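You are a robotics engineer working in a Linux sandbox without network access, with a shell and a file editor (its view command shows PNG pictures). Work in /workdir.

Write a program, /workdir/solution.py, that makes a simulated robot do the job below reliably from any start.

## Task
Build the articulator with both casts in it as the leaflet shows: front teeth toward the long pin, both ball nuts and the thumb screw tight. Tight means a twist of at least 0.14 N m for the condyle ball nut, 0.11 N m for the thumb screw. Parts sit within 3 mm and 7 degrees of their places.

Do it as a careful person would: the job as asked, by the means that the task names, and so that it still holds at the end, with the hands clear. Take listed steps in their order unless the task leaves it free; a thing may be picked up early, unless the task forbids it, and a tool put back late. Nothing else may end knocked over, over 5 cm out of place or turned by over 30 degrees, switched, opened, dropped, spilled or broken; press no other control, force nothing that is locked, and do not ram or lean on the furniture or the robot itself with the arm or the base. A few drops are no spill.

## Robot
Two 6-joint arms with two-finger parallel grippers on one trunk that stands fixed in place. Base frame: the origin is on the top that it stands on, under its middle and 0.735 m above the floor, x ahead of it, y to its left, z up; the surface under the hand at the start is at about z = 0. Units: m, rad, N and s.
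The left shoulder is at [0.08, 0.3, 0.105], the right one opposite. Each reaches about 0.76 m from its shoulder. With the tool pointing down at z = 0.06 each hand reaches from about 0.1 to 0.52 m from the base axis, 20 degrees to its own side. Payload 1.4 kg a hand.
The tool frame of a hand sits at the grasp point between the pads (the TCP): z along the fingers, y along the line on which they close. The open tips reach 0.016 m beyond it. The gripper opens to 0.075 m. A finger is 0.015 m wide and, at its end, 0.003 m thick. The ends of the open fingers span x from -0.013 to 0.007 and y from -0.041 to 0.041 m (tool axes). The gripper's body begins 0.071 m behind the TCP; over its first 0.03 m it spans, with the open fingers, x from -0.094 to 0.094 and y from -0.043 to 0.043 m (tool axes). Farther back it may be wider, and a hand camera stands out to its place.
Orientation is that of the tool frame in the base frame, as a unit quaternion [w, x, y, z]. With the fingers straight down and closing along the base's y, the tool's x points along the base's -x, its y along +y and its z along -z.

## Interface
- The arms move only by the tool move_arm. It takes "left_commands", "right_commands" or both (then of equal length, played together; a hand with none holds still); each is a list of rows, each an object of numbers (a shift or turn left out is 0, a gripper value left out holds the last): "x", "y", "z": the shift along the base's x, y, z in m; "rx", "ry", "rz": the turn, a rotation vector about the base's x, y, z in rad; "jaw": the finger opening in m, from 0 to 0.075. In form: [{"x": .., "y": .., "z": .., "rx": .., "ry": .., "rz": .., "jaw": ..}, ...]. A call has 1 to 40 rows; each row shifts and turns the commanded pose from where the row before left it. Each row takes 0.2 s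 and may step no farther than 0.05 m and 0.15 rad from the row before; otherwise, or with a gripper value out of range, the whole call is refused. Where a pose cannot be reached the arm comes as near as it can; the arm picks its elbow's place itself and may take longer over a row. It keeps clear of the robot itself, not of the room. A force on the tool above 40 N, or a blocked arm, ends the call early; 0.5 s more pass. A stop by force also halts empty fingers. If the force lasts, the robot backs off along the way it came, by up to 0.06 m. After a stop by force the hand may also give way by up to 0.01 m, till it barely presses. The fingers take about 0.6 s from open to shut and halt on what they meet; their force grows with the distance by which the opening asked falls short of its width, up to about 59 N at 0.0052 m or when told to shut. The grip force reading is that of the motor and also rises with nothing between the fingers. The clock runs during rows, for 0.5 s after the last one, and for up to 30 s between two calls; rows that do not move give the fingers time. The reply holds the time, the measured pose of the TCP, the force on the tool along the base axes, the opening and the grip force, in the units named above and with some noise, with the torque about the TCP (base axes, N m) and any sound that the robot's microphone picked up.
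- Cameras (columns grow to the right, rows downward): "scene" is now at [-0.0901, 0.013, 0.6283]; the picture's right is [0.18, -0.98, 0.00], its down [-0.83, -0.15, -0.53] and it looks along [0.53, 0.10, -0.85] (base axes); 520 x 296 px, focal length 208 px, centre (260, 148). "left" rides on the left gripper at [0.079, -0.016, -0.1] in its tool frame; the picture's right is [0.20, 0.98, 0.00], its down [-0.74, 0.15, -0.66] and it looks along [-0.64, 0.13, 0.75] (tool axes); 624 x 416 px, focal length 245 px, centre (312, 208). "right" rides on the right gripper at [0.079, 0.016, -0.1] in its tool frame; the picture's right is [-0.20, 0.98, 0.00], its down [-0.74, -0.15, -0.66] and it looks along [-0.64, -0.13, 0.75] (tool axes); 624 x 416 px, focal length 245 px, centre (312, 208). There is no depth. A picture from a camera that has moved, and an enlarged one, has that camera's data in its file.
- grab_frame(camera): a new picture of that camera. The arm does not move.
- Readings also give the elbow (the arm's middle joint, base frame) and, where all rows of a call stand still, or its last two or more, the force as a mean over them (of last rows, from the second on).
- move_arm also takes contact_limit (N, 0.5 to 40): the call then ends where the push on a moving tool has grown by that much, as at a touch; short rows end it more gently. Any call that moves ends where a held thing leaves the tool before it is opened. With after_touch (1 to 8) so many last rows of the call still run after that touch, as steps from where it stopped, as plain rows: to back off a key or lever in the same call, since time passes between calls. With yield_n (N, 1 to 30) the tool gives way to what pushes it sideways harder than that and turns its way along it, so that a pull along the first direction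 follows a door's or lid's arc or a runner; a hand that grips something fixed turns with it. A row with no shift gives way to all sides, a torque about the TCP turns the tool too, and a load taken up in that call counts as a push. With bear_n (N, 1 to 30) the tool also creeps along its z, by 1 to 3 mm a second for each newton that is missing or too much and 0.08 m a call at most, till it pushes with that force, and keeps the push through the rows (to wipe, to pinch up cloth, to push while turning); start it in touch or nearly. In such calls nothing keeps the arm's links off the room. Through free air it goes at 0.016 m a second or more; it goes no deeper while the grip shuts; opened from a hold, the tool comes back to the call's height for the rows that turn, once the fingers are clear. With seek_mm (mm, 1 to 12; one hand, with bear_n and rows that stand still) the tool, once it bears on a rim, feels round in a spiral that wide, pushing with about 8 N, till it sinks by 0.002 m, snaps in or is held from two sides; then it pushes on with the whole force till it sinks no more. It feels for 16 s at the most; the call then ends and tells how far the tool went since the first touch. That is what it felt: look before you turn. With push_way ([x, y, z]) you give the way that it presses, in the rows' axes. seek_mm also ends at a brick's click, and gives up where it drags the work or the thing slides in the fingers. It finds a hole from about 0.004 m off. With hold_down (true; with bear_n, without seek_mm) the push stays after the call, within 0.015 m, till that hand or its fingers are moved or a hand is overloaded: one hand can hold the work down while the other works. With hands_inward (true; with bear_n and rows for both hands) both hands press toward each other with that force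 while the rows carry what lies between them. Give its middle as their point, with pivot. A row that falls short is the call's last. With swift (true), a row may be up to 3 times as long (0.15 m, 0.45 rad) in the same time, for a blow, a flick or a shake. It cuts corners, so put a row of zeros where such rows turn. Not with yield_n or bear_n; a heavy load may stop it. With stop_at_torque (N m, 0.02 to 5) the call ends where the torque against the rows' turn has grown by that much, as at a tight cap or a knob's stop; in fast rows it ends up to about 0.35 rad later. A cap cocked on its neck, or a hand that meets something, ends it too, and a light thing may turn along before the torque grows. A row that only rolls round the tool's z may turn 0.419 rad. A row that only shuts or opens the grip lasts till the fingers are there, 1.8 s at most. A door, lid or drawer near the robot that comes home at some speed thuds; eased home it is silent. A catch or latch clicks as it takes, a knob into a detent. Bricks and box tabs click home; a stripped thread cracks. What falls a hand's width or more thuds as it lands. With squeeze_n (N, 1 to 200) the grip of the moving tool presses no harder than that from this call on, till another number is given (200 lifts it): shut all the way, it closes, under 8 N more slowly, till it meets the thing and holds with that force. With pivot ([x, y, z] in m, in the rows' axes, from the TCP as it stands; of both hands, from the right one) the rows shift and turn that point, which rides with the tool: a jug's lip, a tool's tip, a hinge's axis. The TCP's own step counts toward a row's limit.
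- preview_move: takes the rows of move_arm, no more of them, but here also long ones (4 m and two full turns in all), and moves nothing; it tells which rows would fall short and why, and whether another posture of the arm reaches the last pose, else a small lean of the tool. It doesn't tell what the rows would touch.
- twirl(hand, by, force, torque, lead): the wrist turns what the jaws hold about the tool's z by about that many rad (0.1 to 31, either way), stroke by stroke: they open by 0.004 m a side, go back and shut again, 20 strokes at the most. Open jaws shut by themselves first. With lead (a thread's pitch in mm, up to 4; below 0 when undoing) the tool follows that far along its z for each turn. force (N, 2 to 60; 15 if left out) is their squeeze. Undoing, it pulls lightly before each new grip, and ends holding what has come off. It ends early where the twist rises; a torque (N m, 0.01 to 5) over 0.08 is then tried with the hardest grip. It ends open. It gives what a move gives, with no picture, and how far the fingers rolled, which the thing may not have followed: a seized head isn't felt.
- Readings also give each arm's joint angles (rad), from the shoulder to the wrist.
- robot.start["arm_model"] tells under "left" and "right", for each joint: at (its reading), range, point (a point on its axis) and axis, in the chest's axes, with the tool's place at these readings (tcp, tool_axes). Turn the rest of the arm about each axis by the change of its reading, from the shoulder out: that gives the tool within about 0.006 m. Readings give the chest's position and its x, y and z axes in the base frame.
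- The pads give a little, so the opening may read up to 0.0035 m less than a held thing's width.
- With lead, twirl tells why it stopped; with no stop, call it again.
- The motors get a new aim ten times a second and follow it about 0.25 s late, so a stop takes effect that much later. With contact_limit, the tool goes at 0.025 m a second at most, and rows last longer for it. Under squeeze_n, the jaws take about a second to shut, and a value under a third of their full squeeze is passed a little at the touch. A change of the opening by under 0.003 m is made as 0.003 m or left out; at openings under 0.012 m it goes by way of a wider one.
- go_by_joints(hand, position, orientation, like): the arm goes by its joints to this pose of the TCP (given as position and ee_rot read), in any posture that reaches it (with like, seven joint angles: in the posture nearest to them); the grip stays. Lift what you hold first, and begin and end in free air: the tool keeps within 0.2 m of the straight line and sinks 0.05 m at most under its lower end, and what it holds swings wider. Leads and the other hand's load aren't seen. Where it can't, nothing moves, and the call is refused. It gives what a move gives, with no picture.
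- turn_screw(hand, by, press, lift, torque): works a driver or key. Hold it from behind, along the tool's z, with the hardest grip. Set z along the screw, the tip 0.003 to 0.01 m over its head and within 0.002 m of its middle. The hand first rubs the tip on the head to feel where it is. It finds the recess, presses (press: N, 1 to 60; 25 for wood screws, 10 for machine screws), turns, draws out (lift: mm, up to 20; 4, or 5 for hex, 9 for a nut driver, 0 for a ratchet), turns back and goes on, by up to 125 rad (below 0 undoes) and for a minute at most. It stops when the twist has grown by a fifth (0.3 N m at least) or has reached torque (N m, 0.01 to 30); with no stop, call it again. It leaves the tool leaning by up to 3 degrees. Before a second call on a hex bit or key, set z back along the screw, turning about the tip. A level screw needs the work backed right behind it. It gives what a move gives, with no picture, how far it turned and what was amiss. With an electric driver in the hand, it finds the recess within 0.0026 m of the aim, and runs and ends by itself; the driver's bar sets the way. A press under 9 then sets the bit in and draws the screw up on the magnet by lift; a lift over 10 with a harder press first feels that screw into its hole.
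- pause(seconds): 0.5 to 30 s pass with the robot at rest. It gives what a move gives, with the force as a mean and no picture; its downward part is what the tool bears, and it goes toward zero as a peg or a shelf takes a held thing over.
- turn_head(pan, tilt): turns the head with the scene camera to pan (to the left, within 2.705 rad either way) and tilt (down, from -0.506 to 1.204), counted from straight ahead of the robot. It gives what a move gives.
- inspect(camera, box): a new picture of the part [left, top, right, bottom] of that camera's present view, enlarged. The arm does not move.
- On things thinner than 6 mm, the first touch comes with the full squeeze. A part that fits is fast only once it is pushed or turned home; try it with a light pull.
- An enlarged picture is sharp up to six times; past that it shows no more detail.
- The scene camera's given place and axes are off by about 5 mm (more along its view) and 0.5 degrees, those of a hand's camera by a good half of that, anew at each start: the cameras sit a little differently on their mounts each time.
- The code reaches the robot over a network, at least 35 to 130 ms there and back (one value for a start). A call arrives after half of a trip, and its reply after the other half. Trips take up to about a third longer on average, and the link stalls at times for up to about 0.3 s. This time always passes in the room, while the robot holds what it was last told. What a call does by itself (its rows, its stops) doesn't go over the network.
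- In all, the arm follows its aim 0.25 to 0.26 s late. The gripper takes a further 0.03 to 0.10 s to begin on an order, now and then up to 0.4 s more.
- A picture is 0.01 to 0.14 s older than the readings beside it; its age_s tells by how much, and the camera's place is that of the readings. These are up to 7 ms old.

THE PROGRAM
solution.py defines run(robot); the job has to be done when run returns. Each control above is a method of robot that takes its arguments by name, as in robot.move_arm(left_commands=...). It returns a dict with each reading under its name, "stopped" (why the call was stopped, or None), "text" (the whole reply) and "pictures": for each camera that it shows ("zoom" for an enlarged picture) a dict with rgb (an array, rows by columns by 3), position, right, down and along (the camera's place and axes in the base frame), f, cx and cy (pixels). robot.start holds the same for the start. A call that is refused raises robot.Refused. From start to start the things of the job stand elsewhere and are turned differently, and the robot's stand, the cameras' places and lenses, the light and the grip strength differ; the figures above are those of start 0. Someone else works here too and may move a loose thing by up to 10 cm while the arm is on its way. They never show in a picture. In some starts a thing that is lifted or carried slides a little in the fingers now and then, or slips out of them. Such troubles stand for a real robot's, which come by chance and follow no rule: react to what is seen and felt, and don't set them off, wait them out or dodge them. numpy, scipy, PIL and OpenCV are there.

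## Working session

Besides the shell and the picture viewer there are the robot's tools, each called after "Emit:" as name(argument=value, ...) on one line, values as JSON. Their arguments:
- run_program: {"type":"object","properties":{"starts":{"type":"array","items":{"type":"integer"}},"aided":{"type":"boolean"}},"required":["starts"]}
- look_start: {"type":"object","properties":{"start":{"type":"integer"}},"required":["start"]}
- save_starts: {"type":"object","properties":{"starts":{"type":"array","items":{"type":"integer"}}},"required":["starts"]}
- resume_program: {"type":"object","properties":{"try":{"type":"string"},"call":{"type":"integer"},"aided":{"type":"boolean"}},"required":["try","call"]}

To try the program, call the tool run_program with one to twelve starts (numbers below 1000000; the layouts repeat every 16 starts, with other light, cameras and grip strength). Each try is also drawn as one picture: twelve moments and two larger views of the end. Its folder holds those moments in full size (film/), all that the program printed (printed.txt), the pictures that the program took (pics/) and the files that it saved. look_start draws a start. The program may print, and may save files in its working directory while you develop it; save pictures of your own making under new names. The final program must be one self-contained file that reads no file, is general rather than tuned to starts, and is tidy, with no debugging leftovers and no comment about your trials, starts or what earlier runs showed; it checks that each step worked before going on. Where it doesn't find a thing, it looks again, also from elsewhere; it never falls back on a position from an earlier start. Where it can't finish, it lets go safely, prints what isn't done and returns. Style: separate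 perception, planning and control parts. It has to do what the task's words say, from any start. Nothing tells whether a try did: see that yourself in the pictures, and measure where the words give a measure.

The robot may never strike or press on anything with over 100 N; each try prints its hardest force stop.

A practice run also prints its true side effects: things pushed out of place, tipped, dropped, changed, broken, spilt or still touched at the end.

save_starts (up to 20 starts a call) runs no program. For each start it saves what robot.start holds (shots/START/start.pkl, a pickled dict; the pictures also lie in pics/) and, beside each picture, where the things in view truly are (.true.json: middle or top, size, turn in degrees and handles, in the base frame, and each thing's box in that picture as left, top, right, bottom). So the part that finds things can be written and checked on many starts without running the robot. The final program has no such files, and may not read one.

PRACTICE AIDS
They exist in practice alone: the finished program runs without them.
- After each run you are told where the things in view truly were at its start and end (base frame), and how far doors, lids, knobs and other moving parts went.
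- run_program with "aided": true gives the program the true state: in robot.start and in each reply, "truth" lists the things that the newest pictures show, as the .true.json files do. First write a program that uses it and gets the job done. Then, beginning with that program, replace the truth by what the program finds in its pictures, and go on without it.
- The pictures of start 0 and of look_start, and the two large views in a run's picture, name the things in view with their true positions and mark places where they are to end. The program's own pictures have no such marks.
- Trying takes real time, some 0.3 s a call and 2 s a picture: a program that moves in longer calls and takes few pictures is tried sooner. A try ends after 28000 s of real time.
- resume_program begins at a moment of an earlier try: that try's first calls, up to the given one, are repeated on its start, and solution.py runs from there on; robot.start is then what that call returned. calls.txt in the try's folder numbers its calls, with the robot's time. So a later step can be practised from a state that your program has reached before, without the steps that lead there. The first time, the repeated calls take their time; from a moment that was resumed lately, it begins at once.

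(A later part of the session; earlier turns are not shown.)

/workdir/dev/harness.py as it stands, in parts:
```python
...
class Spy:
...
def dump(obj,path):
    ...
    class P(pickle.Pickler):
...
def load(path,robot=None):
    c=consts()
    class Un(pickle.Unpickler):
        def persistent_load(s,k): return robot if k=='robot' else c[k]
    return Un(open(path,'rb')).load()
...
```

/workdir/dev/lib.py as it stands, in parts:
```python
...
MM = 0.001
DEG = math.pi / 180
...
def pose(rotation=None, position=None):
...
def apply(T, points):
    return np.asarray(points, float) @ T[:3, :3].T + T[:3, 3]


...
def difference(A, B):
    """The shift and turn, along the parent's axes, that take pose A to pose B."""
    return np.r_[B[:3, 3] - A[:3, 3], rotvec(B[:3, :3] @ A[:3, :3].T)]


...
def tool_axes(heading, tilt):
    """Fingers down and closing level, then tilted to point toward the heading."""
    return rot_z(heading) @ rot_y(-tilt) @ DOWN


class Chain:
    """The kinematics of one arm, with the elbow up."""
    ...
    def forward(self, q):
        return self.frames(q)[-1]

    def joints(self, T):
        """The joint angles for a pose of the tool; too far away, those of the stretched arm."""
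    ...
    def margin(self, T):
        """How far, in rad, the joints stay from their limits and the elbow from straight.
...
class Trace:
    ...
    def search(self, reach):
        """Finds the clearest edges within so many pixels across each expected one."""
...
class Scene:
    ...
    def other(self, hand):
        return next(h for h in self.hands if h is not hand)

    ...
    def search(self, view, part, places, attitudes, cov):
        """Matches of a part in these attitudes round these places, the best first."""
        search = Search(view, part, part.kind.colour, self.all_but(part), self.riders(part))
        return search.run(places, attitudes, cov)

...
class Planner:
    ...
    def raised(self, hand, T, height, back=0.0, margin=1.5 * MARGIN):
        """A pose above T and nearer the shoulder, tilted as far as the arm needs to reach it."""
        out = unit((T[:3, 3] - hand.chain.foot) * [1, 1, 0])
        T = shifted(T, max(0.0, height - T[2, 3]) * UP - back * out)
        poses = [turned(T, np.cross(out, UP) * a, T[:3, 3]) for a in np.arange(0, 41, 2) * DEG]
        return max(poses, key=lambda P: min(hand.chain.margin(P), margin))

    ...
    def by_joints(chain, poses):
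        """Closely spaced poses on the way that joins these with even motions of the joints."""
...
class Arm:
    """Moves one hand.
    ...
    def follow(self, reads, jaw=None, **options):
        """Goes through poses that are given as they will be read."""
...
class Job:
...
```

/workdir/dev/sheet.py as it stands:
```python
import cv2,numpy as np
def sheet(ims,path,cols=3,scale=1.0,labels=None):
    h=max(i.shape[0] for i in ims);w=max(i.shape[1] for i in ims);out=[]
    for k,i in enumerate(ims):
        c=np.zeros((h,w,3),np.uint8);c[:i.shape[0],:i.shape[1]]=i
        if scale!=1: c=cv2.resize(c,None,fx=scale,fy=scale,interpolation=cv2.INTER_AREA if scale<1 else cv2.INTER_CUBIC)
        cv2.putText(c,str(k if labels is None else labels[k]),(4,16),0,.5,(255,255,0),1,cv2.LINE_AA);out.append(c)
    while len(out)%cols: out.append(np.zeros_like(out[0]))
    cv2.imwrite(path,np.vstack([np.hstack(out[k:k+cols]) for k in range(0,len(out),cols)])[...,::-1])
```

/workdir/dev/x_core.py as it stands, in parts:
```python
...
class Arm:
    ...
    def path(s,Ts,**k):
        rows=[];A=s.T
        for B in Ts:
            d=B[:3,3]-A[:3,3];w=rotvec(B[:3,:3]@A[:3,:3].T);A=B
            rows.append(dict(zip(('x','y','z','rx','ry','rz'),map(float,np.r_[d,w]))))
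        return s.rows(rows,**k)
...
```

```bash
cd /workdir; awk '$1>=40 && $1<=260' runs/023_start73/log.txt | grep -E "look|==|!!|catch|search|verif" | cut -d' ' -f1,3- | sed 's/  */ /g' | cut -c1-130 | head -75
```

```text
40 look l 2 0.90 [-.1 .5 -.4] load 0.97/209 mv 0.2,0.3 
40 == checkpoint place pillar
44 look l 3 0.96 [.0 .4 -.8] load 0.97/222 mv 0.3,0.2 seat [-.7 .8 91.0 -.6 .5 .0] 
50 look l 3 0.96 [-.5 -.7 -.6] load 0.98/220 mv 0.0,0.2 seat [.2 -.8 81.7 -.2 .1 .0] 
54 look l 3 0.96 [.2 .5 .4] load 0.96/220 mv 0.0,0.1 seat [1.8 -2.1 79.5 -.9 -.7 .0] 
60 look l 3 0.96 [-.3 -.6 -.2] load 0.97/220 mv 0.1,0.1 seat [-.1 .3 81.7 .3 .2 .0] 
64 look l 3 0.96 [.3 .6 .0] load 0.99/221 mv 0.0,0.1 seat [-.5 .2 73.1 .0 .1 .0] 
68 look l 3 0.97 [.2 .6 -.2] load 0.97/217 mv 0.1,0.3 seat [-.0 .3 50.6 .2 .2 .0] 
72 look l 3 0.97 [-.4 .1 .1] load 0.98/214 mv 0.0,0.3 seat [-1.0 .1 28.3 .2 .3 .0] 
76 look l 3 0.96 [-.4 .2 -.2] load 0.99/201 mv 0.5,0.3 seat [-.3 -.3 6.3 -.2 .2 .0] 
80 look l 3 0.96 [-.0 .5 -.0] load 0.99/198 mv 0.1,0.6 seat [-.0 -.5 .3 -.0 .2 .0] 
86 look l 3 0.97 [.3 .5 -.2] 
86 == after place pillar [-.2 -.5 .3 -.0 .5 .0]
86 == checkpoint pick pillar
89 look l 2 0.92 [-.7 -.4 .4] 
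93 look l 2 0.94 [.2 -.3 -.6] 
96 look l 2 0.94 [.1 -.1 .3] 
100 look l 2 0.96 [.1 -.1 -.3] load 0.99/205 mv 0.7,0.5 
100 == checkpoint place pillar
104 look l 3 0.95 [.6 .5 .9] load 0.96/220 mv 0.1,0.2 seat [-1.0 1.6 93.6 -.3 -.3 .0] 
110 look l 3 0.96 [-.4 -.3 .3] load 0.99/218 mv 0.1,0.1 seat [.6 -.5 82.7 .1 -.0 .0] 
114 look l 3 0.95 [.1 .6 -.0] load 0.99/216 mv 0.1,0.1 seat [.7 .0 81.6 .0 .1 .0] 
118 look l 3 0.96 [.1 -.6 .2] load 0.98/217 mv 0.1,0.1 seat [2.2 -1.3 79.8 -.5 -.9 .0] 
125 look l 3 0.96 [.2 .4 .0] load 0.99/215 mv 0.1,0.1 seat [.2 .7 82.3 .1 -.2 .0] 
129 look l 3 0.96 [-.1 -.3 .2] load 0.98/215 mv 0.1,0.3 seat [.1 -.3 73.7 .1 .3 .0] 
133 look l 3 0.96 [.2 .1 .5] load 0.97/213 mv 0.3,0.3 seat [-.1 -.3 67.0 -.4 -1.2 .0] 
137 look l 3 0.96 [.1 .0 -.2] load 0.98/215 mv 0.2,0.1 seat [-.3 -.1 68.6 .2 .3 .0] 
141 look l 3 0.96 [.2 -.1 .0] load 0.98/216 mv 0.0,0.1 seat [.1 -.3 66.8 -.1 -.6 .0] 
146 look l 3 0.96 [-.1 -.1 .1] load 0.98/216 mv 0.2,0.3 seat [-.2 -.0 70.5 .1 .2 .0] 
150 look l 3 0.96 [.2 -.0 .1] load 0.98/215 mv 0.0,0.0 seat [.2 -.3 66.8 -.2 -.5 .0] 
154 look l 3 0.96 [-.1 -.1 .2] load 0.98/214 mv 0.0,0.1 seat [.2 -.4 66.7 -.2 -.3 .0] 
161 look l 3 0.96 [.0 -.2 .1] load 0.99/216 mv 0.2,0.4 seat [.3 -.3 69.9 .1 .4 .0] 
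166 look l 3 0.96 [-.0 .0 -.0] load 0.98/216 mv 0.1,0.1 seat [.3 -.5 69.4 -.1 .3 .0] 
170 look l 3 0.96 [.1 -.1 .2] load 0.98/216 mv 0.0,0.1 seat [.2 -.5 66.7 -.1 -.3 .0] 
174 look l 3 0.96 [.1 -.1 -.1] load 0.98/217 mv 0.0,0.1 seat [.3 -.3 66.7 .0 -.3 .0] 
179 look l 3 0.96 [.0 -.1 .1] load 0.98/214 mv 0.3,0.3 seat [.6 -.1 70.3 .1 -.3 .0] 
183 look l 3 0.96 [-.0 -.1 -.1] load 0.97/217 mv 0.4,0.1 seat [.3 -.5 66.7 -.1 -.5 .0] 
187 look l 3 0.96 [.1 -.0 .1] load 0.96/216 mv 0.1,0.1 seat [.3 -.4 66.7 -.1 -.3 .0] 
192 look l 3 0.96 [-.0 -.6 .1] load 0.99/216 mv 0.1,0.1 seat [-.1 -.8 70.3 .0 .1 .0] 
196 look l 3 0.96 [-.0 .2 -.0] load 0.98/218 mv 0.1,0.2 seat [.2 -.6 70.0 -.2 -.2 .0] 
200 look l 3 0.96 [.2 .0 .0] load 0.97/216 mv 0.2,0.3 seat [.3 -.4 66.7 -.2 -.2 .0] 
204 look l 3 0.96 [.1 .2 -.0] load 0.98/214 mv 0.1,0.0 seat [.2 -.6 66.7 -.1 -.4 .0] 
205 !! Trying again: the pillar doesn't go on.
205 == checkpoint recover 
211 look l 3 0.96 [.5 .1 .6] load 0.97/205 mv 0.9,0.8 
215 look l 3 0.96 [-.2 .1 -.2] load 0.97/204 mv 0.1,0.3 
219 look l 3 0.95 [.1 .1 -.0] load 0.92/204 mv 0.1,0.1 
223 look l 3 0.96 [-.1 -.2 .1] load 0.84/203 mv 0.5,0.4 
229 look l 3 0.94 [.0 -.3 .1] 
232 look l 1 0.92 [.1 .0 .6] 
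233 verified [.86 .87] [307 391 9] [.0 .0 1.0]
234 verified [.42 .48] [446 360 19] [-1.0 .0 -.0]
234 search pillar [0.97 0.96 .48 .71 .58 .49 0.96 .57] True [308 391 38][.0 .0 1.0]
234 == checkpoint pick pillar
237 look l 2 0.91 [1.2 .7 1.2] 
241 look l 2 0.93 [-.2 -.5 -.5] 
246 look l 2 0.93 [.2 -.1 -.1] 
250 look l 2 0.94 [.0 -.2 .2] load 0.96/202 mv 0.2,0.3 base [-.1 -1.4 .1]
250 == checkpoint place pillar
254 look l 3 0.95 [.8 -.8 .1] load 0.97/218 mv 0.2,0.4 seat [-1.1 1.8 93.2 .4 .6 .0] base [.2 -2.1 .1]
260 look l 3 0.95 [-.2 -.9 .2] load 0.97/216 mv 0.2,0.1 seat [.8 -1.2 83.6 .0 -.4 .0] base [.3 -2.2 .1]
```

```bash
cd /workdir; awk '$1>=126 && $1<=171' runs/023_start73/log.txt | grep -E "  m " | cut -d' ' -f1,3- | sed 's/  */ /g' | cut -c1-110 | head -20; awk '$1>=260 && $1<=330' runs/023_start73/log.txt | grep -E "seat|==" | cut -d' ' -f1,3- | sed 's/  */ /g' | cut -c30-130 | head -20; python3 - <<'E'
import glob,re,collections
# heights at which pillars were seen stuck
for f in sorted(glob.glob('runs/02[0-3]*/log.txt')):
    L=open(f).read().splitlines();cur=None;hs=[]
    for l in L:
        if '== checkpoint' in l:
            if cur and len(hs)>9: print(f.split('/')[1],hs)
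            cur='place pillar' in l;hs=[]
        m=re.search(r'seat \[(\S+) (\S+) (\S+)',l)
        if cur and m: hs.append(round(float(m[3])))
E
```

```text
126 m l=12 [.3 .0 -.1 -.1 .1 .2] F [-2 1 -2] T -0.02 w 17.9 38 
130 m l=14 [-1.4 .2 14.7 -.7 -1.2 .2] F [-2 2 4] T -0.04 w 17.9 38 
134 m l=12 [-.3 -.2 -.7 .2 .1 -.1] F [-0 0 -1] T -0.01 w 17.9 38 
138 m l=12 [-.4 -.1 4.5 -.2 -.5 .2] F [-1 0 1] T -0.03 w 17.9 38 
142 m l=3 [.2 .0 -.8 -.0 -.0 .0] F [-1 1 -1] T -0.05 w 17.9 38 
143 m l=10 [-.1 -.2 .4 .1 .0 .2] F [-3 1 -2] T 0.03 w 17.9 38 
147 m l=12 [-.5 -.0 4.9 -.3 -.5 .2] F [-2 1 1] T 0.0 w 17.9 38 
151 m l=22 [-.2 -.1 4.9 -.2 -.3 -.0] F [-2 1 1] T 0.03 w 17.9 38 
155 m l=3 [.1 -.4 -2.3 .0 .1 -.1] F [-1 1 -2] T 0.02 w 17.9 38 
156 m l=10 [.0 -.7 -.6 .2 .0 .1] F [-1 1 -1] T 0.02 w 17.9 38 
157 m l=10 [.2 -.6 -.4 .0 .0 .0] F [-2 2 -1] T 0.02 w 17.9 38 
158 m l=10 [.3 -.4 -.1 -.1 -.1 -.1] F [1 -0 0] T 0.02 w 17.9 37 
162 m l=10 [-.0 -.9 -.7 .1 .1 -.2] F [-1 0 -1] T 0.0 w 17.9 37 
163 m l=10 [.2 -.5 -.5 -.1 .1 -.1] F [-1 1 -1] T -0.01 w 17.9 38 
167 m l=12 [-.5 -.3 4.9 -.1 -.3 -.0] F [-2 1 -1] T -0.02 w 17.9 38 
171 m l=22 [-.4 -.2 5.0 -.0 -.4 .1] F [0 0 1] T 0.02 w 17.9 38 
] load 0.97/216 mv 0.2,0.1 seat [.8 -1.2 83.6 .0 -.4 .0] base [.3 -2.2 .1]
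load 0.98/217 mv 0.0,0.2 seat [-.3 .2 81.5 -.1 .0 .0] base [.4 -2.3 .1]
1] load 0.97/215 mv 0.1,0.1 seat [-.6 -.2 73.8 .1 .2 .0] base [.5 -2.3 .1]
] load 0.99/212 mv 0.1,0.2 seat [-.8 -.1 52.0 -.3 .1 .0] base [.6 -2.4 .1]
load 0.98/212 mv 0.3,0.4 seat [-.7 -.2 30.0 -.2 .5 .0] base [.8 -2.5 .1]
] load 0.99/198 mv 0.2,0.3 seat [-.0 -.2 8.4 .1 -.1 .0] base [.7 -2.5 .0]
] load 0.99/194 mv 0.1,0.1 seat [.2 -.3 .1 -.1 -.3 .0] base [.6 -2.6 .1]
 -.2 .3 .3 .7 .0]
bar
 bar
6] load 0.98/547 mv 0.7,0.2 seat [-2.6 2.8 33.2 1.5 .8 .6] base [-.2 -2.9 .0]
] load 0.98/538 mv 0.0,0.0 seat [-.1 -.3 21.4 -.1 .2 -.2] base [-.2 -3.0 .0]
1] load 0.99/536 mv 0.0,0.0 seat [-.5 -.0 14.2 .1 -.1 -.0] base [-.2 -3.2 -.0]
] load 0.97/486 mv 0.1,0.2 seat [-.1 -.8 .1 -.1 -.6 -.1] base [-.0 -3.0 -.0]
022_start48 [92, 81, 81, 84, 74, 67, 71, 60, 38, 14, 0]
022_start49 [93, 82, 73, 66, 68, 61, 39, 18, 6, 0]
022_start51 [93, 81, 74, 67, 68, 61, 39, 17, 6, 0]
022_start54 [94, 83, 82, 74, 66, 68, 66, 68, 66, 66, 69, 70, 66, 66, 69, 62, 41, 19, 5, 1]
022_start57 [92, 81, 82, 79, 83, 82, 72, 50, 29, 9, 0]
022_start60 [93, 82, 74, 66, 69, 62, 40, 19, 7, 0]
022_start61 [93, 82, 81, 82, 79, 81, 79, 79, 81, 82, 81, 74, 53, 32, 10, 0]
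022_start62 [93, 81, 73, 66, 68, 62, 40, 19, 5, 0]
023_start63 [90, 81, 81, 73, 66, 67, 68, 61, 39, 18, 5, 0]
023_start64 [92, 83, 82, 73, 66, 68, 66, 68, 66, 66, 68, 66, 66, 69, 60, 37, 16, 0]
023_start65 [93, 82, 79, 81, 83, 75, 53, 32, 12, 0]
023_start69 [95, 82, 80, 83, 75, 66, 70, 67, 68, 67, 66, 70, 60, 37, 14, 0]
023_start73 [94, 83, 82, 80, 82, 74, 67, 69, 67, 70, 67, 67, 70, 69, 67, 67, 70, 67, 67, 70, 70, 67, 67]
023_start74 [93, 82, 83, 82, 81, 73, 51, 29, 7, 0]
```

```bash
cd /workdir; awk '$1>=745 && $1<=826' runs/023_start71/log.txt | grep -E "seat|== after|grasp" | cut -d' ' -f1,3- | sed 's/  */ /g' | cut -c1-150 | head -30; python3 - <<'E'
import glob,re,collections
for name in ('place upper cast','place wax','place upper arm','place upper plate','place incisal pin'):
  print(name)
  cnt=collections.Counter()
  for f in sorted(glob.glob('runs/02[2-3]*/log.txt')):
    L=open(f).read().splitlines();cur=None;hs=[]
    for l in L:
        if '== checkpoint' in l:
            if cur and hs:
                cnt[len(hs)]+=1
                if len(hs)>(11 if 'pin' in name else 7): print('  ',f.split('/')[1],hs)
            cur=name in l;hs=[]
        m=re.search(r'seat \[(\S+) (\S+) (\S+)',l)
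        if cur and m: hs.append(round(float(m[3]),1))
  print('  ',sorted(cnt.items()))
E
```

```text
751 look l 3 0.96 [.3 -.1 .1] load 0.98/563 mv 0.4,0.3 seat [-2.5 1.0 19.2 .4 .4 .4] 
755 look l 3 0.96 [.5 .2 -.1] load 0.98/564 mv 0.1,0.1 seat [.2 1.0 6.3 .1 .3 .0] 
760 look l 3 0.97 [.2 .1 -.0] load 0.98/573 mv 2.2,1.9 seat [-1.0 1.0 5.0 -1.6 .2 -1.0] 
766 look l 3 0.96 [.2 -.2 .2] load 0.98/584 mv 0.1,0.2 seat [-.6 -.1 7.8 -.1 .1 -.1] 
770 look l 3 0.96 [.0 .2 .1] load 0.98/584 mv 0.0,0.1 seat [.3 -.3 1.7 -.2 -.3 -.3] 
774 look l 3 0.96 [-.2 -.0 .2] load 0.98/585 mv 0.1,0.1 seat [.5 -.2 -.6 .0 .0 -.1] 
780 == after place wax bite [.4 -.0 -.5 -.3 .4 .0]
780 grasp left tilt 10 heading -99 width 60/74 0s
798 look l 3 0.92 [1.3 .6 .1] load 0.96/572 mv 0.2,0.2 seat [-.6 2.0 16.2 .3 .3 .4] 
804 look l 3 0.95 [-.3 -.1 .2] load 0.97/567 mv 0.1,0.0 seat [-.9 -1.0 9.1 .0 -.1 .0] 
809 look l 3 0.95 [-.1 -.2 -.2] load 0.97/568 mv 0.0,0.0 seat [-1.1 .2 5.6 .2 .2 -.1] 
815 look l 3 0.96 [.2 .1 -.0] load 0.96/589 mv 0.1,0.0 seat [-.5 -.2 2.4 -2.0 .1 -.4] 
821 look l 3 0.95 [.3 -.0 -.1] load 0.96/596 mv 0.1,0.0 seat [-.9 1.2 7.6 .1 .3 .0] 
825 look l 3 0.95 [.5 .1 .2] load 0.97/589 mv 0.1,0.0 seat [2.1 -.1 3.7 -.1 -1.0 .2] 
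place upper cast
   022_start51 [16.5, 2.5, 7.6, 7.8, 3.9, 7.1, 3.9, 3.8, 7.7, -0.1]
   022_start56 [16.6, 7.1, 7.2, 3.7, 7.2, 3.5, 3.1, 8.2, 6.7, 7.3, 3.9, 3.4, 7.4, 7.6, 0.0]
   023_start63 [16.6, 7.0, 8.1, 3.2, 8.2, 6.0, 8.7, 6.7, 3.6, 2.6, 7.4, 5.9, 6.5, 0.2]
   023_start69 [7.9, 5.3, 7.6, 4.3, 6.3, 3.3, 3.9, 6.6, 3.8, 3.4, 8.5, 8.1, 0.1]
   023_start71 [16.2, 9.1, 5.6, 2.4, 7.6, 3.7, 6.6, 8.0, 2.9, 3.0, 7.4, 6.8, 3.5, 2.5, 1.9]
   [(3, 8), (4, 3), (5, 3), (6, 2), (7, 2), (10, 1), (13, 1), (14, 1), (15, 2)]
place wax
   022_start59 [16.7, 6.4, 9.0, 7.6, 3.0, 8.2, 7.9, 0.2]
   [(1, 1), (3, 9), (4, 7), (5, 3), (6, 1), (8, 1)]
place upper arm
   022_start57 [15.3, 14.2, 5.9, 6.2, 6.5, 9.8, 2.4, 0.7]
   [(4, 5), (5, 9), (6, 5), (7, 2), (8, 1)]
place upper plate
   [(4, 4), (5, 13), (6, 4), (7, 1)]
place incisal pin
   [(8, 2), (9, 12), (10, 7)]
```

```bash
cd /workdir; python3 - <<'E'
import glob,re,numpy as np
np.set_printoptions(precision=2,suppress=True,linewidth=150)
for name,lo,hi,ok in (('place upper cast',5,10,1.5),('place wax',5,10,2),('place upper plate',8,12.5,4),('place upper arm',11,15.5,4),('place lower cast',7,11.5,3),('place lower plate',7,11.5,3)):
  good=[];bad=[];fin=[]
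  for f in sorted(glob.glob('runs/02[0-3]*/log.txt')):
    L=open(f).read().splitlines();cur=None;hs=[]
    for l in L:
        if '== after '+name in l: fin.append([float(x) for x in re.search(r'\[(.*)\]',l)[1].split()])
        if '== checkpoint' in l:
            for a,b in zip(hs,hs[1:]):
                if lo<a[2]<hi and b[2]<lo-.3: (good if b[2]<ok else bad).append(np.r_[a,b])
            cur=name in l;hs=[]
        m=re.search(r'seat \[(.*?)\]',l)
        if cur and m: hs.append(np.array([float(x) for x in m[1].split()]))
  print(name,len(good),len(bad))
  for t,a in(('good',good),('bad',bad),('fin',fin)):
    if a: print('  ',t,np.mean(a,0),'\n       sd',np.std(a,0))
E
```

```text
place upper cast 22 17
   good [-0.09 -0.05  7.3   0.02  0.05 -0.   -0.1   0.18  0.25  0.04 -0.06  0.03] 
       sd [0.35 0.32 0.69 0.12 0.13 0.17 0.41 0.48 0.44 0.13 0.11 0.27]
   bad [-0.05  0.24  7.21  0.03  0.01 -0.01  1.23  0.31  3.58 -0.06 -0.74 -0.12] 
       sd [0.56 0.36 0.67 0.12 0.13 0.2  0.62 1.35 0.44 0.65 0.3  0.66]
   fin [-0.07  0.23 -0.11  0.17  0.15 -0.01] 
       sd [0.4  0.4  0.17 0.11 0.15 0.32]
place wax 21 2
   good [ 0.04  0.09  7.22  0.1   0.06  0.07  0.41 -0.17  0.27 -0.2  -0.    0.46] 
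       sd [0.38 0.35 0.66 0.19 0.16 0.16 0.23 0.3  0.45 0.26 0.14 0.31]
   bad [-0.25 -0.3   7.35 -0.05 -0.05  0.05  0.6  -0.95  3.15 -0.4  -0.5   0.25] 
       sd [0.15 0.   0.25 0.05 0.05 0.15 0.1  0.35 0.15 0.4  0.1  0.05]
   fin [ 0.29 -0.03 -0.14 -0.06  0.37  0.36] 
       sd [0.23 0.36 0.14 0.09 0.16 0.27]
place upper plate 21 1
   good [ 0.04 -0.09  9.7  -0.06  0.04  0.    0.07 -0.08  2.09 -0.08 -0.03 -0.03] 
       sd [0.46 0.39 0.7  0.12 0.11 0.15 0.32 0.36 0.76 0.12 0.16 0.23]
   bad [ 0.6 -0.1  9.3  0.  -0.1 -0.2  0.  -0.2  4.2  0.1  0.   0. ] 
       sd [0. 0. 0. 0. 0. 0. 0. 0. 0. 0. 0. 0.]
   fin [ 0.57  0.02 -0.27 -0.07  0.05 -0.06] 
       sd [0.38 0.25 0.12 0.08 0.16 0.24]
place upper arm 1 21
   good [ 0.  -0.2 13.8  0.1  0.   0.1 -0.5  0.   3.8  0.2  0.   0.1] 
       sd [0. 0. 0. 0. 0. 0. 0. 0. 0. 0. 0. 0.]
   bad [-0.01  0.26 12.93  0.01  0.02  0.08 -0.11  0.11  5.42 -0.05 -0.05 -0.01] 
       sd [0.37 0.42 0.69 0.16 0.14 0.22 0.45 0.49 0.58 0.19 0.19 0.12]
   fin [ 0.25 -0.18 -0.2   0.05  0.08  0.03] 
       sd [0.53 0.25 0.31 0.09 0.13 0.17]
place lower cast 22 3
   good [-0.09  0.01  8.82  0.03  0.05 -0.02  0.04  0.25  1.31  0.03 -0.01  0.02] 
       sd [0.29 0.41 0.73 0.16 0.12 0.19 0.51 0.5  0.53 0.15 0.15 0.15]
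   bad [ 0.1   0.13  9.07  0.03  0.07  0.    1.43 -1.23  5.73 -0.47 -0.6   0.13] 
       sd [0.24 0.12 0.48 0.05 0.12 0.16 0.21 0.26 0.17 0.09 0.28 0.29]
   fin [ 0.17  0.08  0.19 -0.05  0.17  0.39] 
       sd [0.51 0.33 0.17 0.27 0.27 0.33]
place lower plate 22 1
   good [-0.03  0.18  8.62 -0.02  0.09 -0.07  0.1   0.02  1.17 -0.13 -0.   -0.02] 
       sd [0.32 0.39 0.83 0.19 0.1  0.16 0.35 0.37 0.49 0.17 0.11 0.09]
   bad [-0.3 -0.6  9.1  0.   0.   0.   0.8 -0.5  4.5 -0.2 -0.3 -0.1] 
       sd [0. 0. 0. 0. 0. 0. 0. 0. 0. 0. 0. 0.]
   fin [ 0.14  0.36  0.07  0.11  0.36 -0.16] 
       sd [0.31 0.29 0.12 0.15 0.19 0.16]
```

```bash
cd /workdir/dev; export OMP_NUM_THREADS=1 OPENBLAS_NUM_THREADS=1; awk '$1>=1303 && $1<=1336' ../runs/023_start65/log.txt | grep " m " | cut -d' ' -f1,3- | sed 's/  */ /g' | cut -c1-170; python3 - <<'E'
from harness import *
np.set_printoptions(precision=2)
for n in (1295,1333,1336,1339):
    J,_,_=load(f'../runs/023_start65/ck/{n}.pkl');h=J.scene.hands[1];A=J.arms[h]
    print(n,h.chain.joints(h.read),h.chain.joints(A.command),A.sag*U,h.read[:3,3])
E
sed -n '1333p;1336p' ../runs/023_start65/calls.txt | cut -c1-600
```

```text
1303 m r=11 [-.9 -1.8 6.6 -.3 .5 .4] F [1 -1 0] T 0.01 w 23.9 35 right OUT: row 1 (row 1: the arm would meet the robot's body; short by 0.004 m and 0.0 rad)
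1304 m r=2 [.5 .9 1.4 -.2 -.6 .1] F [2 -1 -1] T 0.09 w 23.9 34 
1305 m r=16 [-9.7 .9 13.3 -31.5 -12.5 -14.0] F [-2 -1 -0] T 0.0 w 23.9 35 right OUT: row 14 (row 14: joint 4 at its end (1 is at the shoulder); short by 0.005 m and 0.035
1306 m r=2 [.6 .4 -2.5 .0 1.2 .5] F [3 2 0] T -0.03 w 23.9 34 
1307 m r=13 [-9.7 -7.0 8.8 -25.3 -22.8 -54.9] F [-2 -1 -1] T -0.02 w 23.9 34 right OUT: row 2 (row 2: joint 4 at its end (1 is at the shoulder); short by 0.002 m and 0.07
1308 m r=2 [-.6 -.2 -3.0 -.1 1.7 1.1] F [-1 -1 -1] T -0.04 w 23.9 34 
1309 m r=17 [-1.0 -.2 .2 5.5 -4.0 7.2] F [0 1 1] T -0.02 w 23.9 34 
1313 m r=11 [.1 -1.2 -2.2 3.6 -3.2 3.5] F [1 -0 -0] T -0.02 w 23.9 35 
1314 m r=11 [-.1 -.7 -1.5 .5 -1.7 -.2] F [0 -0 -1] T 0.01 w 23.9 34 
1315 m r=10 [-.0 .5 .3 .3 -.7 -.5] F [1 -0 0] T 0.0 w 23.9 34 
1319 m r=10 [-.5 .2 -.2 .1 -.1 -.1] F [1 0 -0] T 0.01 w 23.9 34 
1323 m r=12 [.4 .2 .4 .0 -.5 -.1] F [-0 -0 -0] T -0.01 w 23.9 34 
1327 m r=1 [.0 .3 .0 .0 -.1 .1] F [-2 0 1] T 0.01 w 23.9 35 
1328 m r=2 [.1 .5 .0 .0 -.4 .0] F [1 0 -0] T -0.01 w 34.1 0 
1329 m r=5 [-1.5 -.2 -1.7 .0 .1 .0] F [-0 -0 -1] T -0.01 w 33.8 0 
1333 m r=17 [47.5 46.4 -84.5 -.3 30.6 -42.5] F [1 0 -0] T 0.02 w 74.6 0 right OUT: row 6 (row 6: joint 4 at its end (1 is at the shoulder); short by 0.01 m and 0.07 rad)
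1334 m l=2 [.1 .0 .0 -.0 .0 .0] F [-1 0 -0] T 0.04 w 34.8 0 
1335 m r=2 [.2 -.8 .1 -.3 1.1 .9] F [4 1 1] T -0.03 w 74.6 0 
1336 m r=12 [75.7 13.9 -82.8 -3.4 30.6 -49.8] F [2 1 -1] T -0.03 w 74.6 0 right OUT: row 1 (row 1: joint 4 at its end (1 is at the shoulder); short by 0.008 m and 0.052 r
1295 [ 0.89 -0.87  2.71  0.64 -0.72 -0.67] [ 0.92 -0.42  3.17 -0.66 -0.82  0.17] [-39.26   0.34  62.97  27.61  15.59 -20.67] [ 0.24 -0.22  0.08]
1333 [ 0.24  0.51  1.43  1.52  0.21 -0.61] [ 0.49  0.77  1.22  1.54 -0.36 -0.8 ] [-40.31  -1.75  57.86  33.36   9.77 -15.01] [ 0.33 -0.17  0.1 ]
1336 [ 0.26  0.5   1.44  1.53  0.21 -0.57] [ 0.5   0.77  1.23  1.54 -0.37 -0.75] [-40.31  -1.75  57.86  33.36   9.77 -15.01] [ 0.32 -0.17  0.1 ]
1339 [ 0.26  0.48  1.44  1.53  0.2  -0.51] [ 0.51  0.75  1.25  1.54 -0.37 -0.7 ] [-40.31  -1.75  57.86  33.36   9.77 -15.01] [ 0.32 -0.17  0.1 ]
1333 1949.2 s move_arm
1336 1951.9 s move_arm
```

```bash
cd /workdir/dev; export OMP_NUM_THREADS=1 OPENBLAS_NUM_THREADS=1; awk '$1>=1237 && $1<=1296' ../runs/023_start65/log.txt | grep -E " m |look" | cut -d' ' -f1,3- | sed 's/  */ /g' | cut -c1-120; python3 - <<'E'
from harness import *
import glob
np.set_printoptions(precision=1)
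for f in sorted(glob.glob('../runs/023_start65/ck/1[0-2]*.pkl')):
    J,n,_=load(f);h=J.scene.hands[1];A=J.arms[h]
    print(n,A.sag*U,J.arms[J.scene.hands[0]].sag*U)
E
```

```text
1238 m r=9 [-.6 1.2 1.7 -.3 -.7 2.0] F [-2 -0 0] T 0.04 w 39.8 0 
1240 look r 2 0.91 [.2 .9 .1] base [1.0 -.1 1.2]
1241 m r=5 [.1 -.7 .8 1.0 .6 2.2] F [-3 -2 -1] T 0.05 w 39.8 0 
1242 m r=13 [-.3 -.5 -.7 .5 .6 2.0] F [1 1 0] T 0.01 w 39.8 0 
1243 m r=10 [-.2 -.5 -1.2 .3 .5 1.2] F [1 1 0] T 0.01 w 39.8 0 
1244 m r=10 [-.0 -.4 .9 .1 .3 .2] F [0 0 0] T -0.01 w 39.8 0 
1246 look r 2 0.80 [.4 -.3 -.0] base [1.1 -.2 1.2]
1247 m r=10 [.0 .4 1.7 .0 .3 .2] F [2 1 1] T -0.03 w 39.8 0 
1248 m r=10 [-.5 .4 1.5 .2 .0 -.1] F [2 1 2] T -0.01 w 39.8 0 
1249 m r=10 [-.8 .5 1.6 .2 .0 -.1] F [-1 -1 1] T 0.0 w 39.8 0 
1251 look r 2 0.78 [.2 .5 -.2] base [1.1 -.2 1.2]
1252 m r=10 [-.2 -.2 1.4 .2 .0 .2] F [1 1 2] T 0.02 w 39.8 0 
1253 m r=10 [-.4 .1 1.5 .0 .1 .0] F [0 1 2] T -0.02 w 39.8 0 
1254 m r=10 [-.4 -.0 1.4 .3 -.0 -.0] F [-2 -1 2] T 0.01 w 39.8 0 
1256 look r 2 0.78 [-.2 .4 .1] base [1.1 -.2 1.2]
1257 m squeeze=40.0 r=2 [.5 -.0 -.9 -.1 -.1 .1] F [-1 -0 2] T 0.01 w 23.9 34 
1258 m r=5 [1.5 -.3 -8.6 -.7 .3 -.4] F [1 1 -1] T 0.02 w 23.9 34 
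1260 look r 2 0.56 [.1 .1 -.0] load 0.97/187 mv 0.6,0.7 {'holder': (0.62, 108)} base [1.1 -.2 1.2]
1261 m r=16 [.8 -2.0 -6.4 1.4 .6 -10.0] F [1 1 0] T 0.05 w 23.9 34 
1264 look r 3 0.93 [.7 -.9 -.5] load 0.96/186 mv 0.6,0.4 base [.8 -.3 1.2]
1265 m r=12 [-.5 -.7 -2.2 .7 -.3 -2.9] F [0 -1 -0] T 0.02 w 23.9 34 
1266 m r=10 [-2.2 .2 .8 1.9 .8 -1.5] F [0 -0 -0] T -0.04 w 23.9 34 
1267 m r=10 [-1.7 1.1 2.1 2.4 1.2 -1.0] F [-0 0 -1] T 0.0 w 23.9 34 
1270 look r 3 0.91 [.0 .2 .0] load 0.97/186 mv 0.3,0.4 base [.6 .4 1.5]
1271 m r=10 [-2.7 .9 2.8 2.6 1.4 -1.3] F [-0 0 -1] T -0.01 w 23.9 34 
1272 m r=10 [-2.2 .9 3.2 3.1 1.6 -.8] F [-1 1 -0] T -0.02 w 23.9 34 
1273 m r=10 [-3.2 1.2 1.9 2.8 1.7 -1.4] F [-0 -1 -1] T -0.01 w 23.9 33 
1276 look r 3 0.92 [.2 .2 .7] load 0.96/186 mv 0.1,0.1 base [.0 .2 1.4]
1277 m r=10 [-3.2 1.6 3.8 3.5 1.6 -1.3] F [0 0 -0] T -0.02 w 23.9 34 
1278 m r=11 [-3.8 1.2 2.7 3.2 2.2 -1.2] F [1 -2 -2] T 0.01 w 23.9 34 
1279 m r=11 [-3.4 2.5 3.2 3.5 1.7 -1.2] F [0 0 -0] T 0.03 w 23.9 34 
1282 look r 3 0.91 [-.1 .2 -.3] load 0.97/184 mv 0.0,0.6 base [-.4 -.2 1.5]
1283 m r=11 [-3.5 .8 3.4 3.2 1.2 -1.2] F [-1 1 0] T 0.01 w 23.9 34 
1284 m r=10 [-3.0 2.0 3.8 3.0 1.5 -1.2] F [1 -1 -1] T 0.06 w 23.9 34 
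1285 m r=10 [-3.5 .9 2.8 3.2 1.8 -1.5] F [1 -1 -1] T 0.01 w 23.9 34 
1288 look r 3 0.91 [.1 -.3 .8] load 0.97/186 mv 0.0,0.2 base [-.7 -.4 1.8]
1289 m r=13 [-3.7 1.4 9.9 4.0 2.4 -1.8] F [-1 0 -1] T 0.0 w 23.9 34 
1292 look r 3 0.92 [-.3 .5 -.2] load 0.97/186 mv 0.1,0.3 base [-.6 -.8 2.0]
1293 m r=4 [-3.2 1.6 9.8 3.4 2.7 -1.9] F [-0 -0 -1] T 0.02 w 23.9 35 
1294 m r=11 [-3.8 2.5 12.1 4.0 2.3 -1.9] F [0 0 1] T 0.04 w 23.9 34 
1295 m r=11 [-1.5 .7 4.8 2.4 1.1 -.8] F [-0 1 1] T 0.01 w 23.9 34 right OUT: row 2 (row 2: the arm would meet the robot'
1296 m l=2 [-.4 -.9 .0 -.6 .3 .0] F [-1 -2 -1] T 0.0 w 34.8 0 
1013 [ 0.  -0.5 -0.7 -0.6  0.3 -0.1] [-5.6  0.5 -1.7  0.2  0.7 -0.2]
1036 [ 1.   0.6 -0.5 -0.3  0.1  0.2] [-6.   0.8 -1.8  0.5 -0.  -0.1]
1041 [ 1.   0.6 -0.5 -0.3  0.1  0.2] [-6.   0.8 -1.8  0.5 -0.  -0.1]
1051 [ 1.9  0.7  0.8 -0.1 -0.1  0. ] [-6.1  0.9 -1.5  0.2  0.1 -0.2]
1087 [-0.1  1.1  0.6  0.   0.1 -0.1] [-6.1  0.9 -1.5  0.2  0.1 -0.2]
1105 [-0.9  1.9  0.2  0.1  0.2 -0.1] [-6.7  0.5  1.   0.3  0.  -0.3]
1155 [-0.1  1.3  0.3 -0.1  0.1 -0.2] [-5.9  0.4  0.2 -0.1 -0.1 -1.1]
1176 [-0.3  1.1  0.7 -0.2  0.2 -0. ] [-5.9  0.4  0.2 -0.1 -0.1 -1.1]
1237 [ -3.5 -12.9  22.5  -8.6  -3.3   0.3] [-5.9  0.4  0.2 -0.1 -0.1 -1.1]
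1295 [-39.3   0.3  63.   27.6  15.6 -20.7] [-5.9  0.4  0.2 -0.1 -0.1 -1.1]
```

```bash
cd /workdir/dev; export OMP_NUM_THREADS=1 OPENBLAS_NUM_THREADS=1; cp -r src src_023; cat > exp_self.py <<'E'
from harness import *
def survey_self(robot):
    J=Job(robot);rng=np.random.default_rng(int(os.getcwd().split('start')[-1]));out=[]
    for hand,arm in J.arms.items():
        way=[hand.read,J.planner.raised(hand,hand.read,0.19,20*MM),hand.chain.forward(J.PARK[hand.side])]
        arm.follow(J.planner.by_joints(hand.chain,way)[::-2][::-1])
    t0=time.time()
    while len(out)<420 and time.time()-t0<900:
        hand=J.scene.hands[len(out)%2];other=J.scene.other(hand);own=len(out)%6<4
        a=rng.uniform(-1.7,1.7);r=rng.uniform(.09,.22) if own else rng.uniform(.1,.4)
        p=(hand if own else other).chain.foot*[1,1,0]+[r*math.cos(a),r*math.sin(a),rng.uniform(.01,.14)]
        o=p-hand.chain.foot
        T=pose(tool_axes(math.atan2(o[1],o[0])+rng.uniform(-1.8,1.8),rng.uniform(-40,55)*DEG),p)
        if hand.chain.margin(T)<0.02: continue
        way=J.planner.by_joints(hand.chain,[hand.read,J.planner.raised(hand,T,.17),T])
        k=math.ceil(len(way)/38);way=way[::-k][::-1]
        rows=[dict(zip(Arm.AXES,difference(A,B).tolist())) for A,B in zip([hand.read]+way,way)]
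        try: text=robot.preview_move(**{hand.side+'_commands':rows})['text']
        except robot.Refused as e: text='REFUSED '+str(e)
        out.append((hand.side,hand.chain.foot,other.chain.foot,other.read,way,text))
    pickle.dump(out,open('self.pkl','wb'));print(len(out),time.time()-t0)
E
cat > ../solution.py <<'E'
import sys; sys.path.insert(0,'/workdir/dev')
from exp_self import *
def run(robot): survey_self(robot)
E
python3 - <<'E'
from lib import *
c=Chain([.08,-.3,.105]);print(c.margin(c.forward([0.89,-0.87,2.71,0.64,-0.72,-0.67])))
E
```

```text
0.33999999999999986
```

Emit:
run_program(starts=[0], aided=true)

```text
start 0: the program ran to its end; ended at 31 s after 422 calls; force stops 0; side effects: none; picture: runs/024_start0/film.png
truly, at the start (base frame, m): pillar middle [0.317, 0.446, 0.038], turned -96.0 degrees; pillar middle [0.311, 0.391, 0.038], turned -96.0 degrees; cross bar middle [0.494, 0.353, 0.021], turned -96.0 degrees; incisal table middle [0.246, -0.17, 0.014], turned -96.0 degrees; lower mounting plate middle [0.305, 0.321, 0.015], turned -96.0 degrees; lower cast middle [0.383, 0.223, 0.025], turned -96.0 degrees; wax bite middle [0.473, 0.215, 0.014], turned -96.0 degrees; upper cast middle [0.288, 0.222, 0.029], turned -96.0 degrees; upper mounting plate middle [0.468, -0.087, 0.021], turned -96.0 degrees; upper arm middle [0.378, -0.239, 0.025], turned -96.0 degrees; incisal pin middle [0.236, -0.281, 0.064], turned -96.0 degrees; condyle ball nut middle [0.405, 0.422, 0.023], turned -96.0 degrees; condyle ball nut middle [0.4, 0.367, 0.023], turned -96.0 degrees; thumb screw middle [0.24, -0.23, 0.038], turned -96.0 degrees; articulator base middle [0.361, 0.074, 0.055], turned -96.0 degrees; articulator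 work board middle [0.366, 0.074, 0.019], turned -96.0 degrees
truly, at the end (base frame, m): pillar middle [0.317, 0.446, 0.038], turned -96.0 degrees; pillar middle [0.311, 0.391, 0.038], turned -96.0 degrees; cross bar middle [0.494, 0.353, 0.021], turned -96.0 degrees; incisal table middle [0.246, -0.17, 0.014], turned -96.0 degrees; lower mounting plate middle [0.305, 0.321, 0.015], turned -96.0 degrees; lower cast middle [0.383, 0.223, 0.025], turned -96.0 degrees; wax bite middle [0.473, 0.215, 0.014], turned -96.0 degrees; upper cast middle [0.288, 0.222, 0.029], turned -96.0 degrees; upper mounting plate middle [0.468, -0.087, 0.021], turned -96.0 degrees; upper arm middle [0.378, -0.239, 0.025], turned -96.0 degrees; incisal pin middle [0.236, -0.281, 0.064], turned -96.0 degrees; condyle ball nut middle [0.405, 0.422, 0.023], turned -96.0 degrees; condyle ball nut middle [0.4, 0.367, 0.023], turned -96.0 degrees; thumb screw middle [0.24, -0.23, 0.038], turned -96.0 degrees
420 62.92821550369263
```

```bash
cd /workdir/dev; export OMP_NUM_THREADS=1 OPENBLAS_NUM_THREADS=1; python3 - <<'E'
from harness import *
import re,collections
D=pickle.load(open('../runs/024_start0/self.pkl','rb'))
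c=collections.Counter()
for d in D:
    t=d[-1];k=re.sub(r'[-0-9.]+','N',t)[:90];c[k]+=1
for k,v in c.most_common(12): print(v,repr(k))
print([d[-1][:500] for d in D if 'body' in d[-1]][0])
E
```

```text
368 'every row is in reach'
7 "left hand would fall short: row N (row N: the arm would meet the robot's body; short by N "
6 "right hand would fall short: row N (row N: the arm would meet the robot's body; short by N"
3 "right hand would fall short: row N, N, N, N, N (row N: the arm would meet the robot's body"
3 'left hand would fall short: row N (row N: joint N at its end (N is at the shoulder); short'
3 'right hand would fall short: row N (row N: joint N at its end (N is at the shoulder); shor'
3 'right hand would fall short: row N, N (row N: joint N at its end (N is at the shoulder); s'
3 "left hand would fall short: row N, N, N, N, N (row N: the arm would meet the robot's body;"
2 "left hand would fall short: row N, N (row N: the arm would meet the robot's body; short by"
2 "right hand would fall short: row N, N, N, N (row N: the arm would meet the robot's body; s"
2 'left hand would fall short: row N, N, N, N, N, N (row N: joint N at its end (N is at the s'
2 'left hand would fall short: row N, N (row N: joint N at its end (N is at the shoulder); sh'
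right hand would fall short: row 23, 24, 25, 26, 27 (row 23: the arm would meet the robot's body; short by 0.012 m and 0.052 rad; no clear posture reaches the last pose from here; it does with the tool turned by [0.07, 0.489, 0.157] rad about the base axes)
```

```bash
cd /workdir/dev; export OMP_NUM_THREADS=1 OPENBLAS_NUM_THREADS=1; cat > t_self.py <<'E'
from harness import *
import re
np.set_printoptions(precision=3)
D=pickle.load(open('../runs/024_start0/self.pkl','rb'))
def feats(c,T):
    q=c.joints(T);balls=c.HAND_BALLS*[1,np.sign(c.foot[1]),1,1];P=apply(T,balls[:,:3]);P=np.r_[P,[T[:3,3]]]-c.foot
    return np.c_[np.hypot(P[:,0],P[:,1]),P[:,2]].ravel()
good=[];bad=[]
for side,foot,ofoot,oread,way,text in D:
    c=Chain(foot);m=re.search(r'\(row (\d+): ([^;]*); short by (\S+) m and (\S+) rad',text)
    k=int(m[1])-1 if m else len(way)
    good+=[(c,T) for T in way[max(0,k-3):k]]
    if m:
        T=way[k]
        if 'body' in m[2] and c.margin(T)>0.0: bad.append((c,T));print('body',f'{c.margin(T):.2f}',feats(c,T),T[:3,3],m[3],m[4])
        elif 'other' in m[2]: print('other',f'{c.margin(T):.2f}',side,T[:3,3],m[3],m[4])
        elif c.margin(T)>0: print(m[2],f'{c.margin(T):.2f}',c.joints(T))
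F=np.array([feats(c,T) for c,T in good])
for j in (0,2,4):
    print('ball',j//2)
    for z in np.arange(-.11,.04,.02):
        s=(F[:,j+1]>z)&(F[:,j+1]<z+.02)
        if s.any(): print(f'  z {z:.2f}',np.sort(F[s,j])[:3])
E
python3 t_self.py
```

```text
body 0.40 [0.177 0.147 0.282 0.142 0.288 0.065] [ 0.039 -0.013  0.17 ] 0.012 0.052
body 0.13 [0.321 0.213 0.35  0.107 0.359 0.064] [ 0.097 -0.057  0.169] 0.023 0.087
body 0.82 [0.168 0.086 0.29  0.103 0.308 0.029] [0.05  0.008 0.134] 0.017 0.0
body 0.04 [ 0.094 -0.009  0.134 -0.008  0.137 -0.084] [0.053 0.437 0.021] 0.013 0.0
body 0.63 [0.218 0.11  0.289 0.138 0.305 0.065] [0.053 0.005 0.17 ] 0.007 0.017
body 0.30 [ 0.141  0.11   0.219  0.029  0.178 -0.034] [0.038 0.123 0.071] 0.004 0.017
body 0.40 [0.155 0.141 0.266 0.118 0.258 0.042] [ 0.03  -0.044  0.146] 0.021 0.0
body 0.93 [ 0.385 -0.015  0.496  0.013  0.52  -0.06 ] [ 0.136 -0.214  0.045] 0.031 0.0
body 0.34 [ 0.105 -0.028  0.207  0.017  0.24  -0.051] [ 0.015 -0.064  0.054] 0.011 0.0
other 0.45 left [ 0.181 -0.286  0.159] 0.005 0.0
body 0.28 [ 0.209 -0.037  0.21   0.014  0.224 -0.053] [ 0.028 -0.078  0.052] 0.014 0.035
other 0.28 right [0.155 0.265 0.137] 0.016 0.0
body 0.14 [ 0.12  -0.015  0.146 -0.001  0.159 -0.076] [ 0.067 -0.141  0.028] 0.018 0.017
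body 0.18 [ 0.178  0.053  0.147  0.046  0.143 -0.031] [0.056 0.157 0.074] 0.005 0.035
body 0.07 [ 0.12   0.117  0.131  0.059  0.111 -0.012] [ 0.048 -0.19   0.093] 0.015 0.087
body 0.32 [ 0.112 -0.021  0.205  0.024  0.237 -0.045] [0.136 0.076 0.06 ] 0.006 0.0
body 0.13 [0.134 0.198 0.211 0.12  0.209 0.065] [ 0.079 -0.092  0.169] 0.019 0.14
body 0.22 [0.29  0.161 0.342 0.1   0.325 0.03 ] [ 0.038 -0.025  0.134] 0.005 0.0
body 0.23 [ 0.157  0.09   0.157 -0.013  0.15  -0.063] [0.11  0.158 0.042] 0.019 0.07
body 0.06 [0.057 0.138 0.106 0.095 0.094 0.02 ] [0.134 0.242 0.125] 0.009 0.105
body 0.16 [0.249 0.17  0.285 0.129 0.286 0.055] [ 0.04  -0.015  0.159] 0.018 0.087
body 0.12 [ 0.119  0.111  0.14   0.045  0.132 -0.024] [0.053 0.432 0.081] 0.006 0.017
body 0.75 [ 0.304 -0.035  0.339  0.001  0.354 -0.07 ] [0.078 0.054 0.035] 0.021 0.0
body 0.39 [ 0.401  0.053  0.469  0.045  0.474 -0.032] [0.062 0.174 0.073] 0.004 0.0
body 0.66 [0.246 0.03  0.271 0.084 0.29  0.018] [0.086 0.011 0.123] 0.018 0.0
body 0.14 [0.185 0.186 0.293 0.132 0.278 0.064] [ 0.062 -0.022  0.169] 0.019 0.087
body 0.41 [ 0.194  0.113  0.311  0.069  0.291 -0.005] [ 0.075 -0.009  0.099] 0.004 0.0
body 0.05 [0.065 0.051 0.166 0.088 0.194 0.017] [0.254 0.285 0.122] 0.003 0.0
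body 0.06 [ 0.087  0.077  0.141  0.004  0.11  -0.063] [ 0.15  -0.363  0.042] 0.006 0.035
body 0.86 [ 0.36   0.02   0.452  0.024  0.458 -0.052] [ 0.065 -0.158  0.052] 0.018 0.0
body 0.27 [ 0.205  0.108  0.282  0.016  0.251 -0.039] [ 0.137 -0.061  0.066] 0.019 0.052
body 0.25 [0.244 0.142 0.296 0.118 0.297 0.042] [0.047 0.003 0.147] 0.02 0.0
other 0.19 left [ 0.179 -0.325  0.159] 0.028 0.035
ball 0
  z -0.09 [0.166 0.177 0.344]
  z -0.07 [0.173 0.184 0.308]
  z -0.05 [0.112 0.131 0.155]
  z -0.03 [0.081 0.121 0.124]
  z -0.01 [0.082 0.084 0.084]
  z 0.01 [0.081 0.087 0.088]
  z 0.03 [0.071 0.074 0.08 ]
ball 1
  z -0.07 [0.195 0.313]
  z -0.05 [0.177 0.183 0.186]
  z -0.03 [0.143 0.158 0.169]
  z -0.01 [0.136 0.14  0.145]
  z 0.01 [0.138 0.139 0.14 ]
  z 0.03 [0.133 0.134 0.137]
ball 2
  z -0.11 [0.157 0.169 0.172]
  z -0.09 [0.126 0.129 0.131]
  z -0.07 [0.114 0.125 0.135]
  z -0.05 [0.11  0.117 0.117]
  z -0.03 [0.111 0.117 0.119]
  z -0.01 [0.113 0.115 0.117]
  z 0.01 [0.096 0.097 0.111]
  z 0.03 [0.095 0.095 0.098]
```

```bash
cd /workdir/dev; sed -i 's/len(out)<420/len(out)<3600/; s/if hand.chain.margin(T)<0.02: continue/if hand.chain.margin(T)<0.03 or p[0]<.12: continue/; s/rng.uniform(.1,.4)/rng.uniform(.12,.3)/; s/rng.uniform(-1.8,1.8)/rng.uniform(-2.6,2.6)/' exp_self.py
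```

```text
(no output)
```

Emit:
run_program(starts=[1], aided=true)

```text
start 1: the program ran to its end; ended at 465 s after 3602 calls; force stops 0; side effects: none; picture: runs/025_start1/film.png
truly, at the start (base frame, m): pillar middle [0.312, 0.458, 0.038], turned -95.0 degrees; pillar middle [0.307, 0.403, 0.038], turned -95.0 degrees; cross bar middle [0.49, 0.368, 0.021], turned -95.0 degrees; incisal table middle [0.251, -0.159, 0.014], turned -95.0 degrees; lower mounting plate middle [0.301, 0.333, 0.015], turned -95.0 degrees; lower cast middle [0.382, 0.236, 0.025], turned -95.0 degrees; wax bite middle [0.471, 0.229, 0.014], turned -95.0 degrees; upper cast middle [0.286, 0.234, 0.029], turned -95.0 degrees; upper mounting plate middle [0.471, -0.072, 0.021], turned -95.0 degrees; upper arm middle [0.384, -0.225, 0.025], turned -95.0 degrees; incisal pin middle [0.242, -0.27, 0.064], turned -95.0 degrees; condyle ball nut middle [0.4, 0.435, 0.023], turned -95.0 degrees; condyle ball nut middle [0.396, 0.381, 0.023], turned -95.0 degrees; thumb screw middle [0.246, -0.219, 0.038], turned -95.0 degrees; articulator base middle [0.362, 0.087, 0.055], turned -95.0 degrees; articulator work board middle [0.366, 0.087, 0.019], turned -95.0 degrees
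truly, at the end (base frame, m): pillar middle [0.312, 0.458, 0.038], turned -95.0 degrees; pillar middle [0.307, 0.403, 0.038], turned -95.0 degrees; cross bar middle [0.49, 0.368, 0.021], turned -95.0 degrees; incisal table middle [0.251, -0.159, 0.014], turned -95.0 degrees; lower mounting plate middle [0.301, 0.333, 0.015], turned -95.0 degrees; lower cast middle [0.382, 0.236, 0.025], turned -95.0 degrees; wax bite middle [0.471, 0.229, 0.014], turned -95.0 degrees; upper cast middle [0.286, 0.234, 0.029], turned -95.0 degrees; upper mounting plate middle [0.471, -0.072, 0.021], turned -95.0 degrees; upper arm middle [0.384, -0.225, 0.025], turned -95.0 degrees; incisal pin middle [0.242, -0.27, 0.064], turned -95.0 degrees; condyle ball nut middle [0.4, 0.435, 0.023], turned -95.0 degrees; condyle ball nut middle [0.396, 0.381, 0.023], turned -95.0 degrees; thumb screw middle [0.246, -0.219, 0.038], turned -95.0 degrees
3600 756.8603398799896
```

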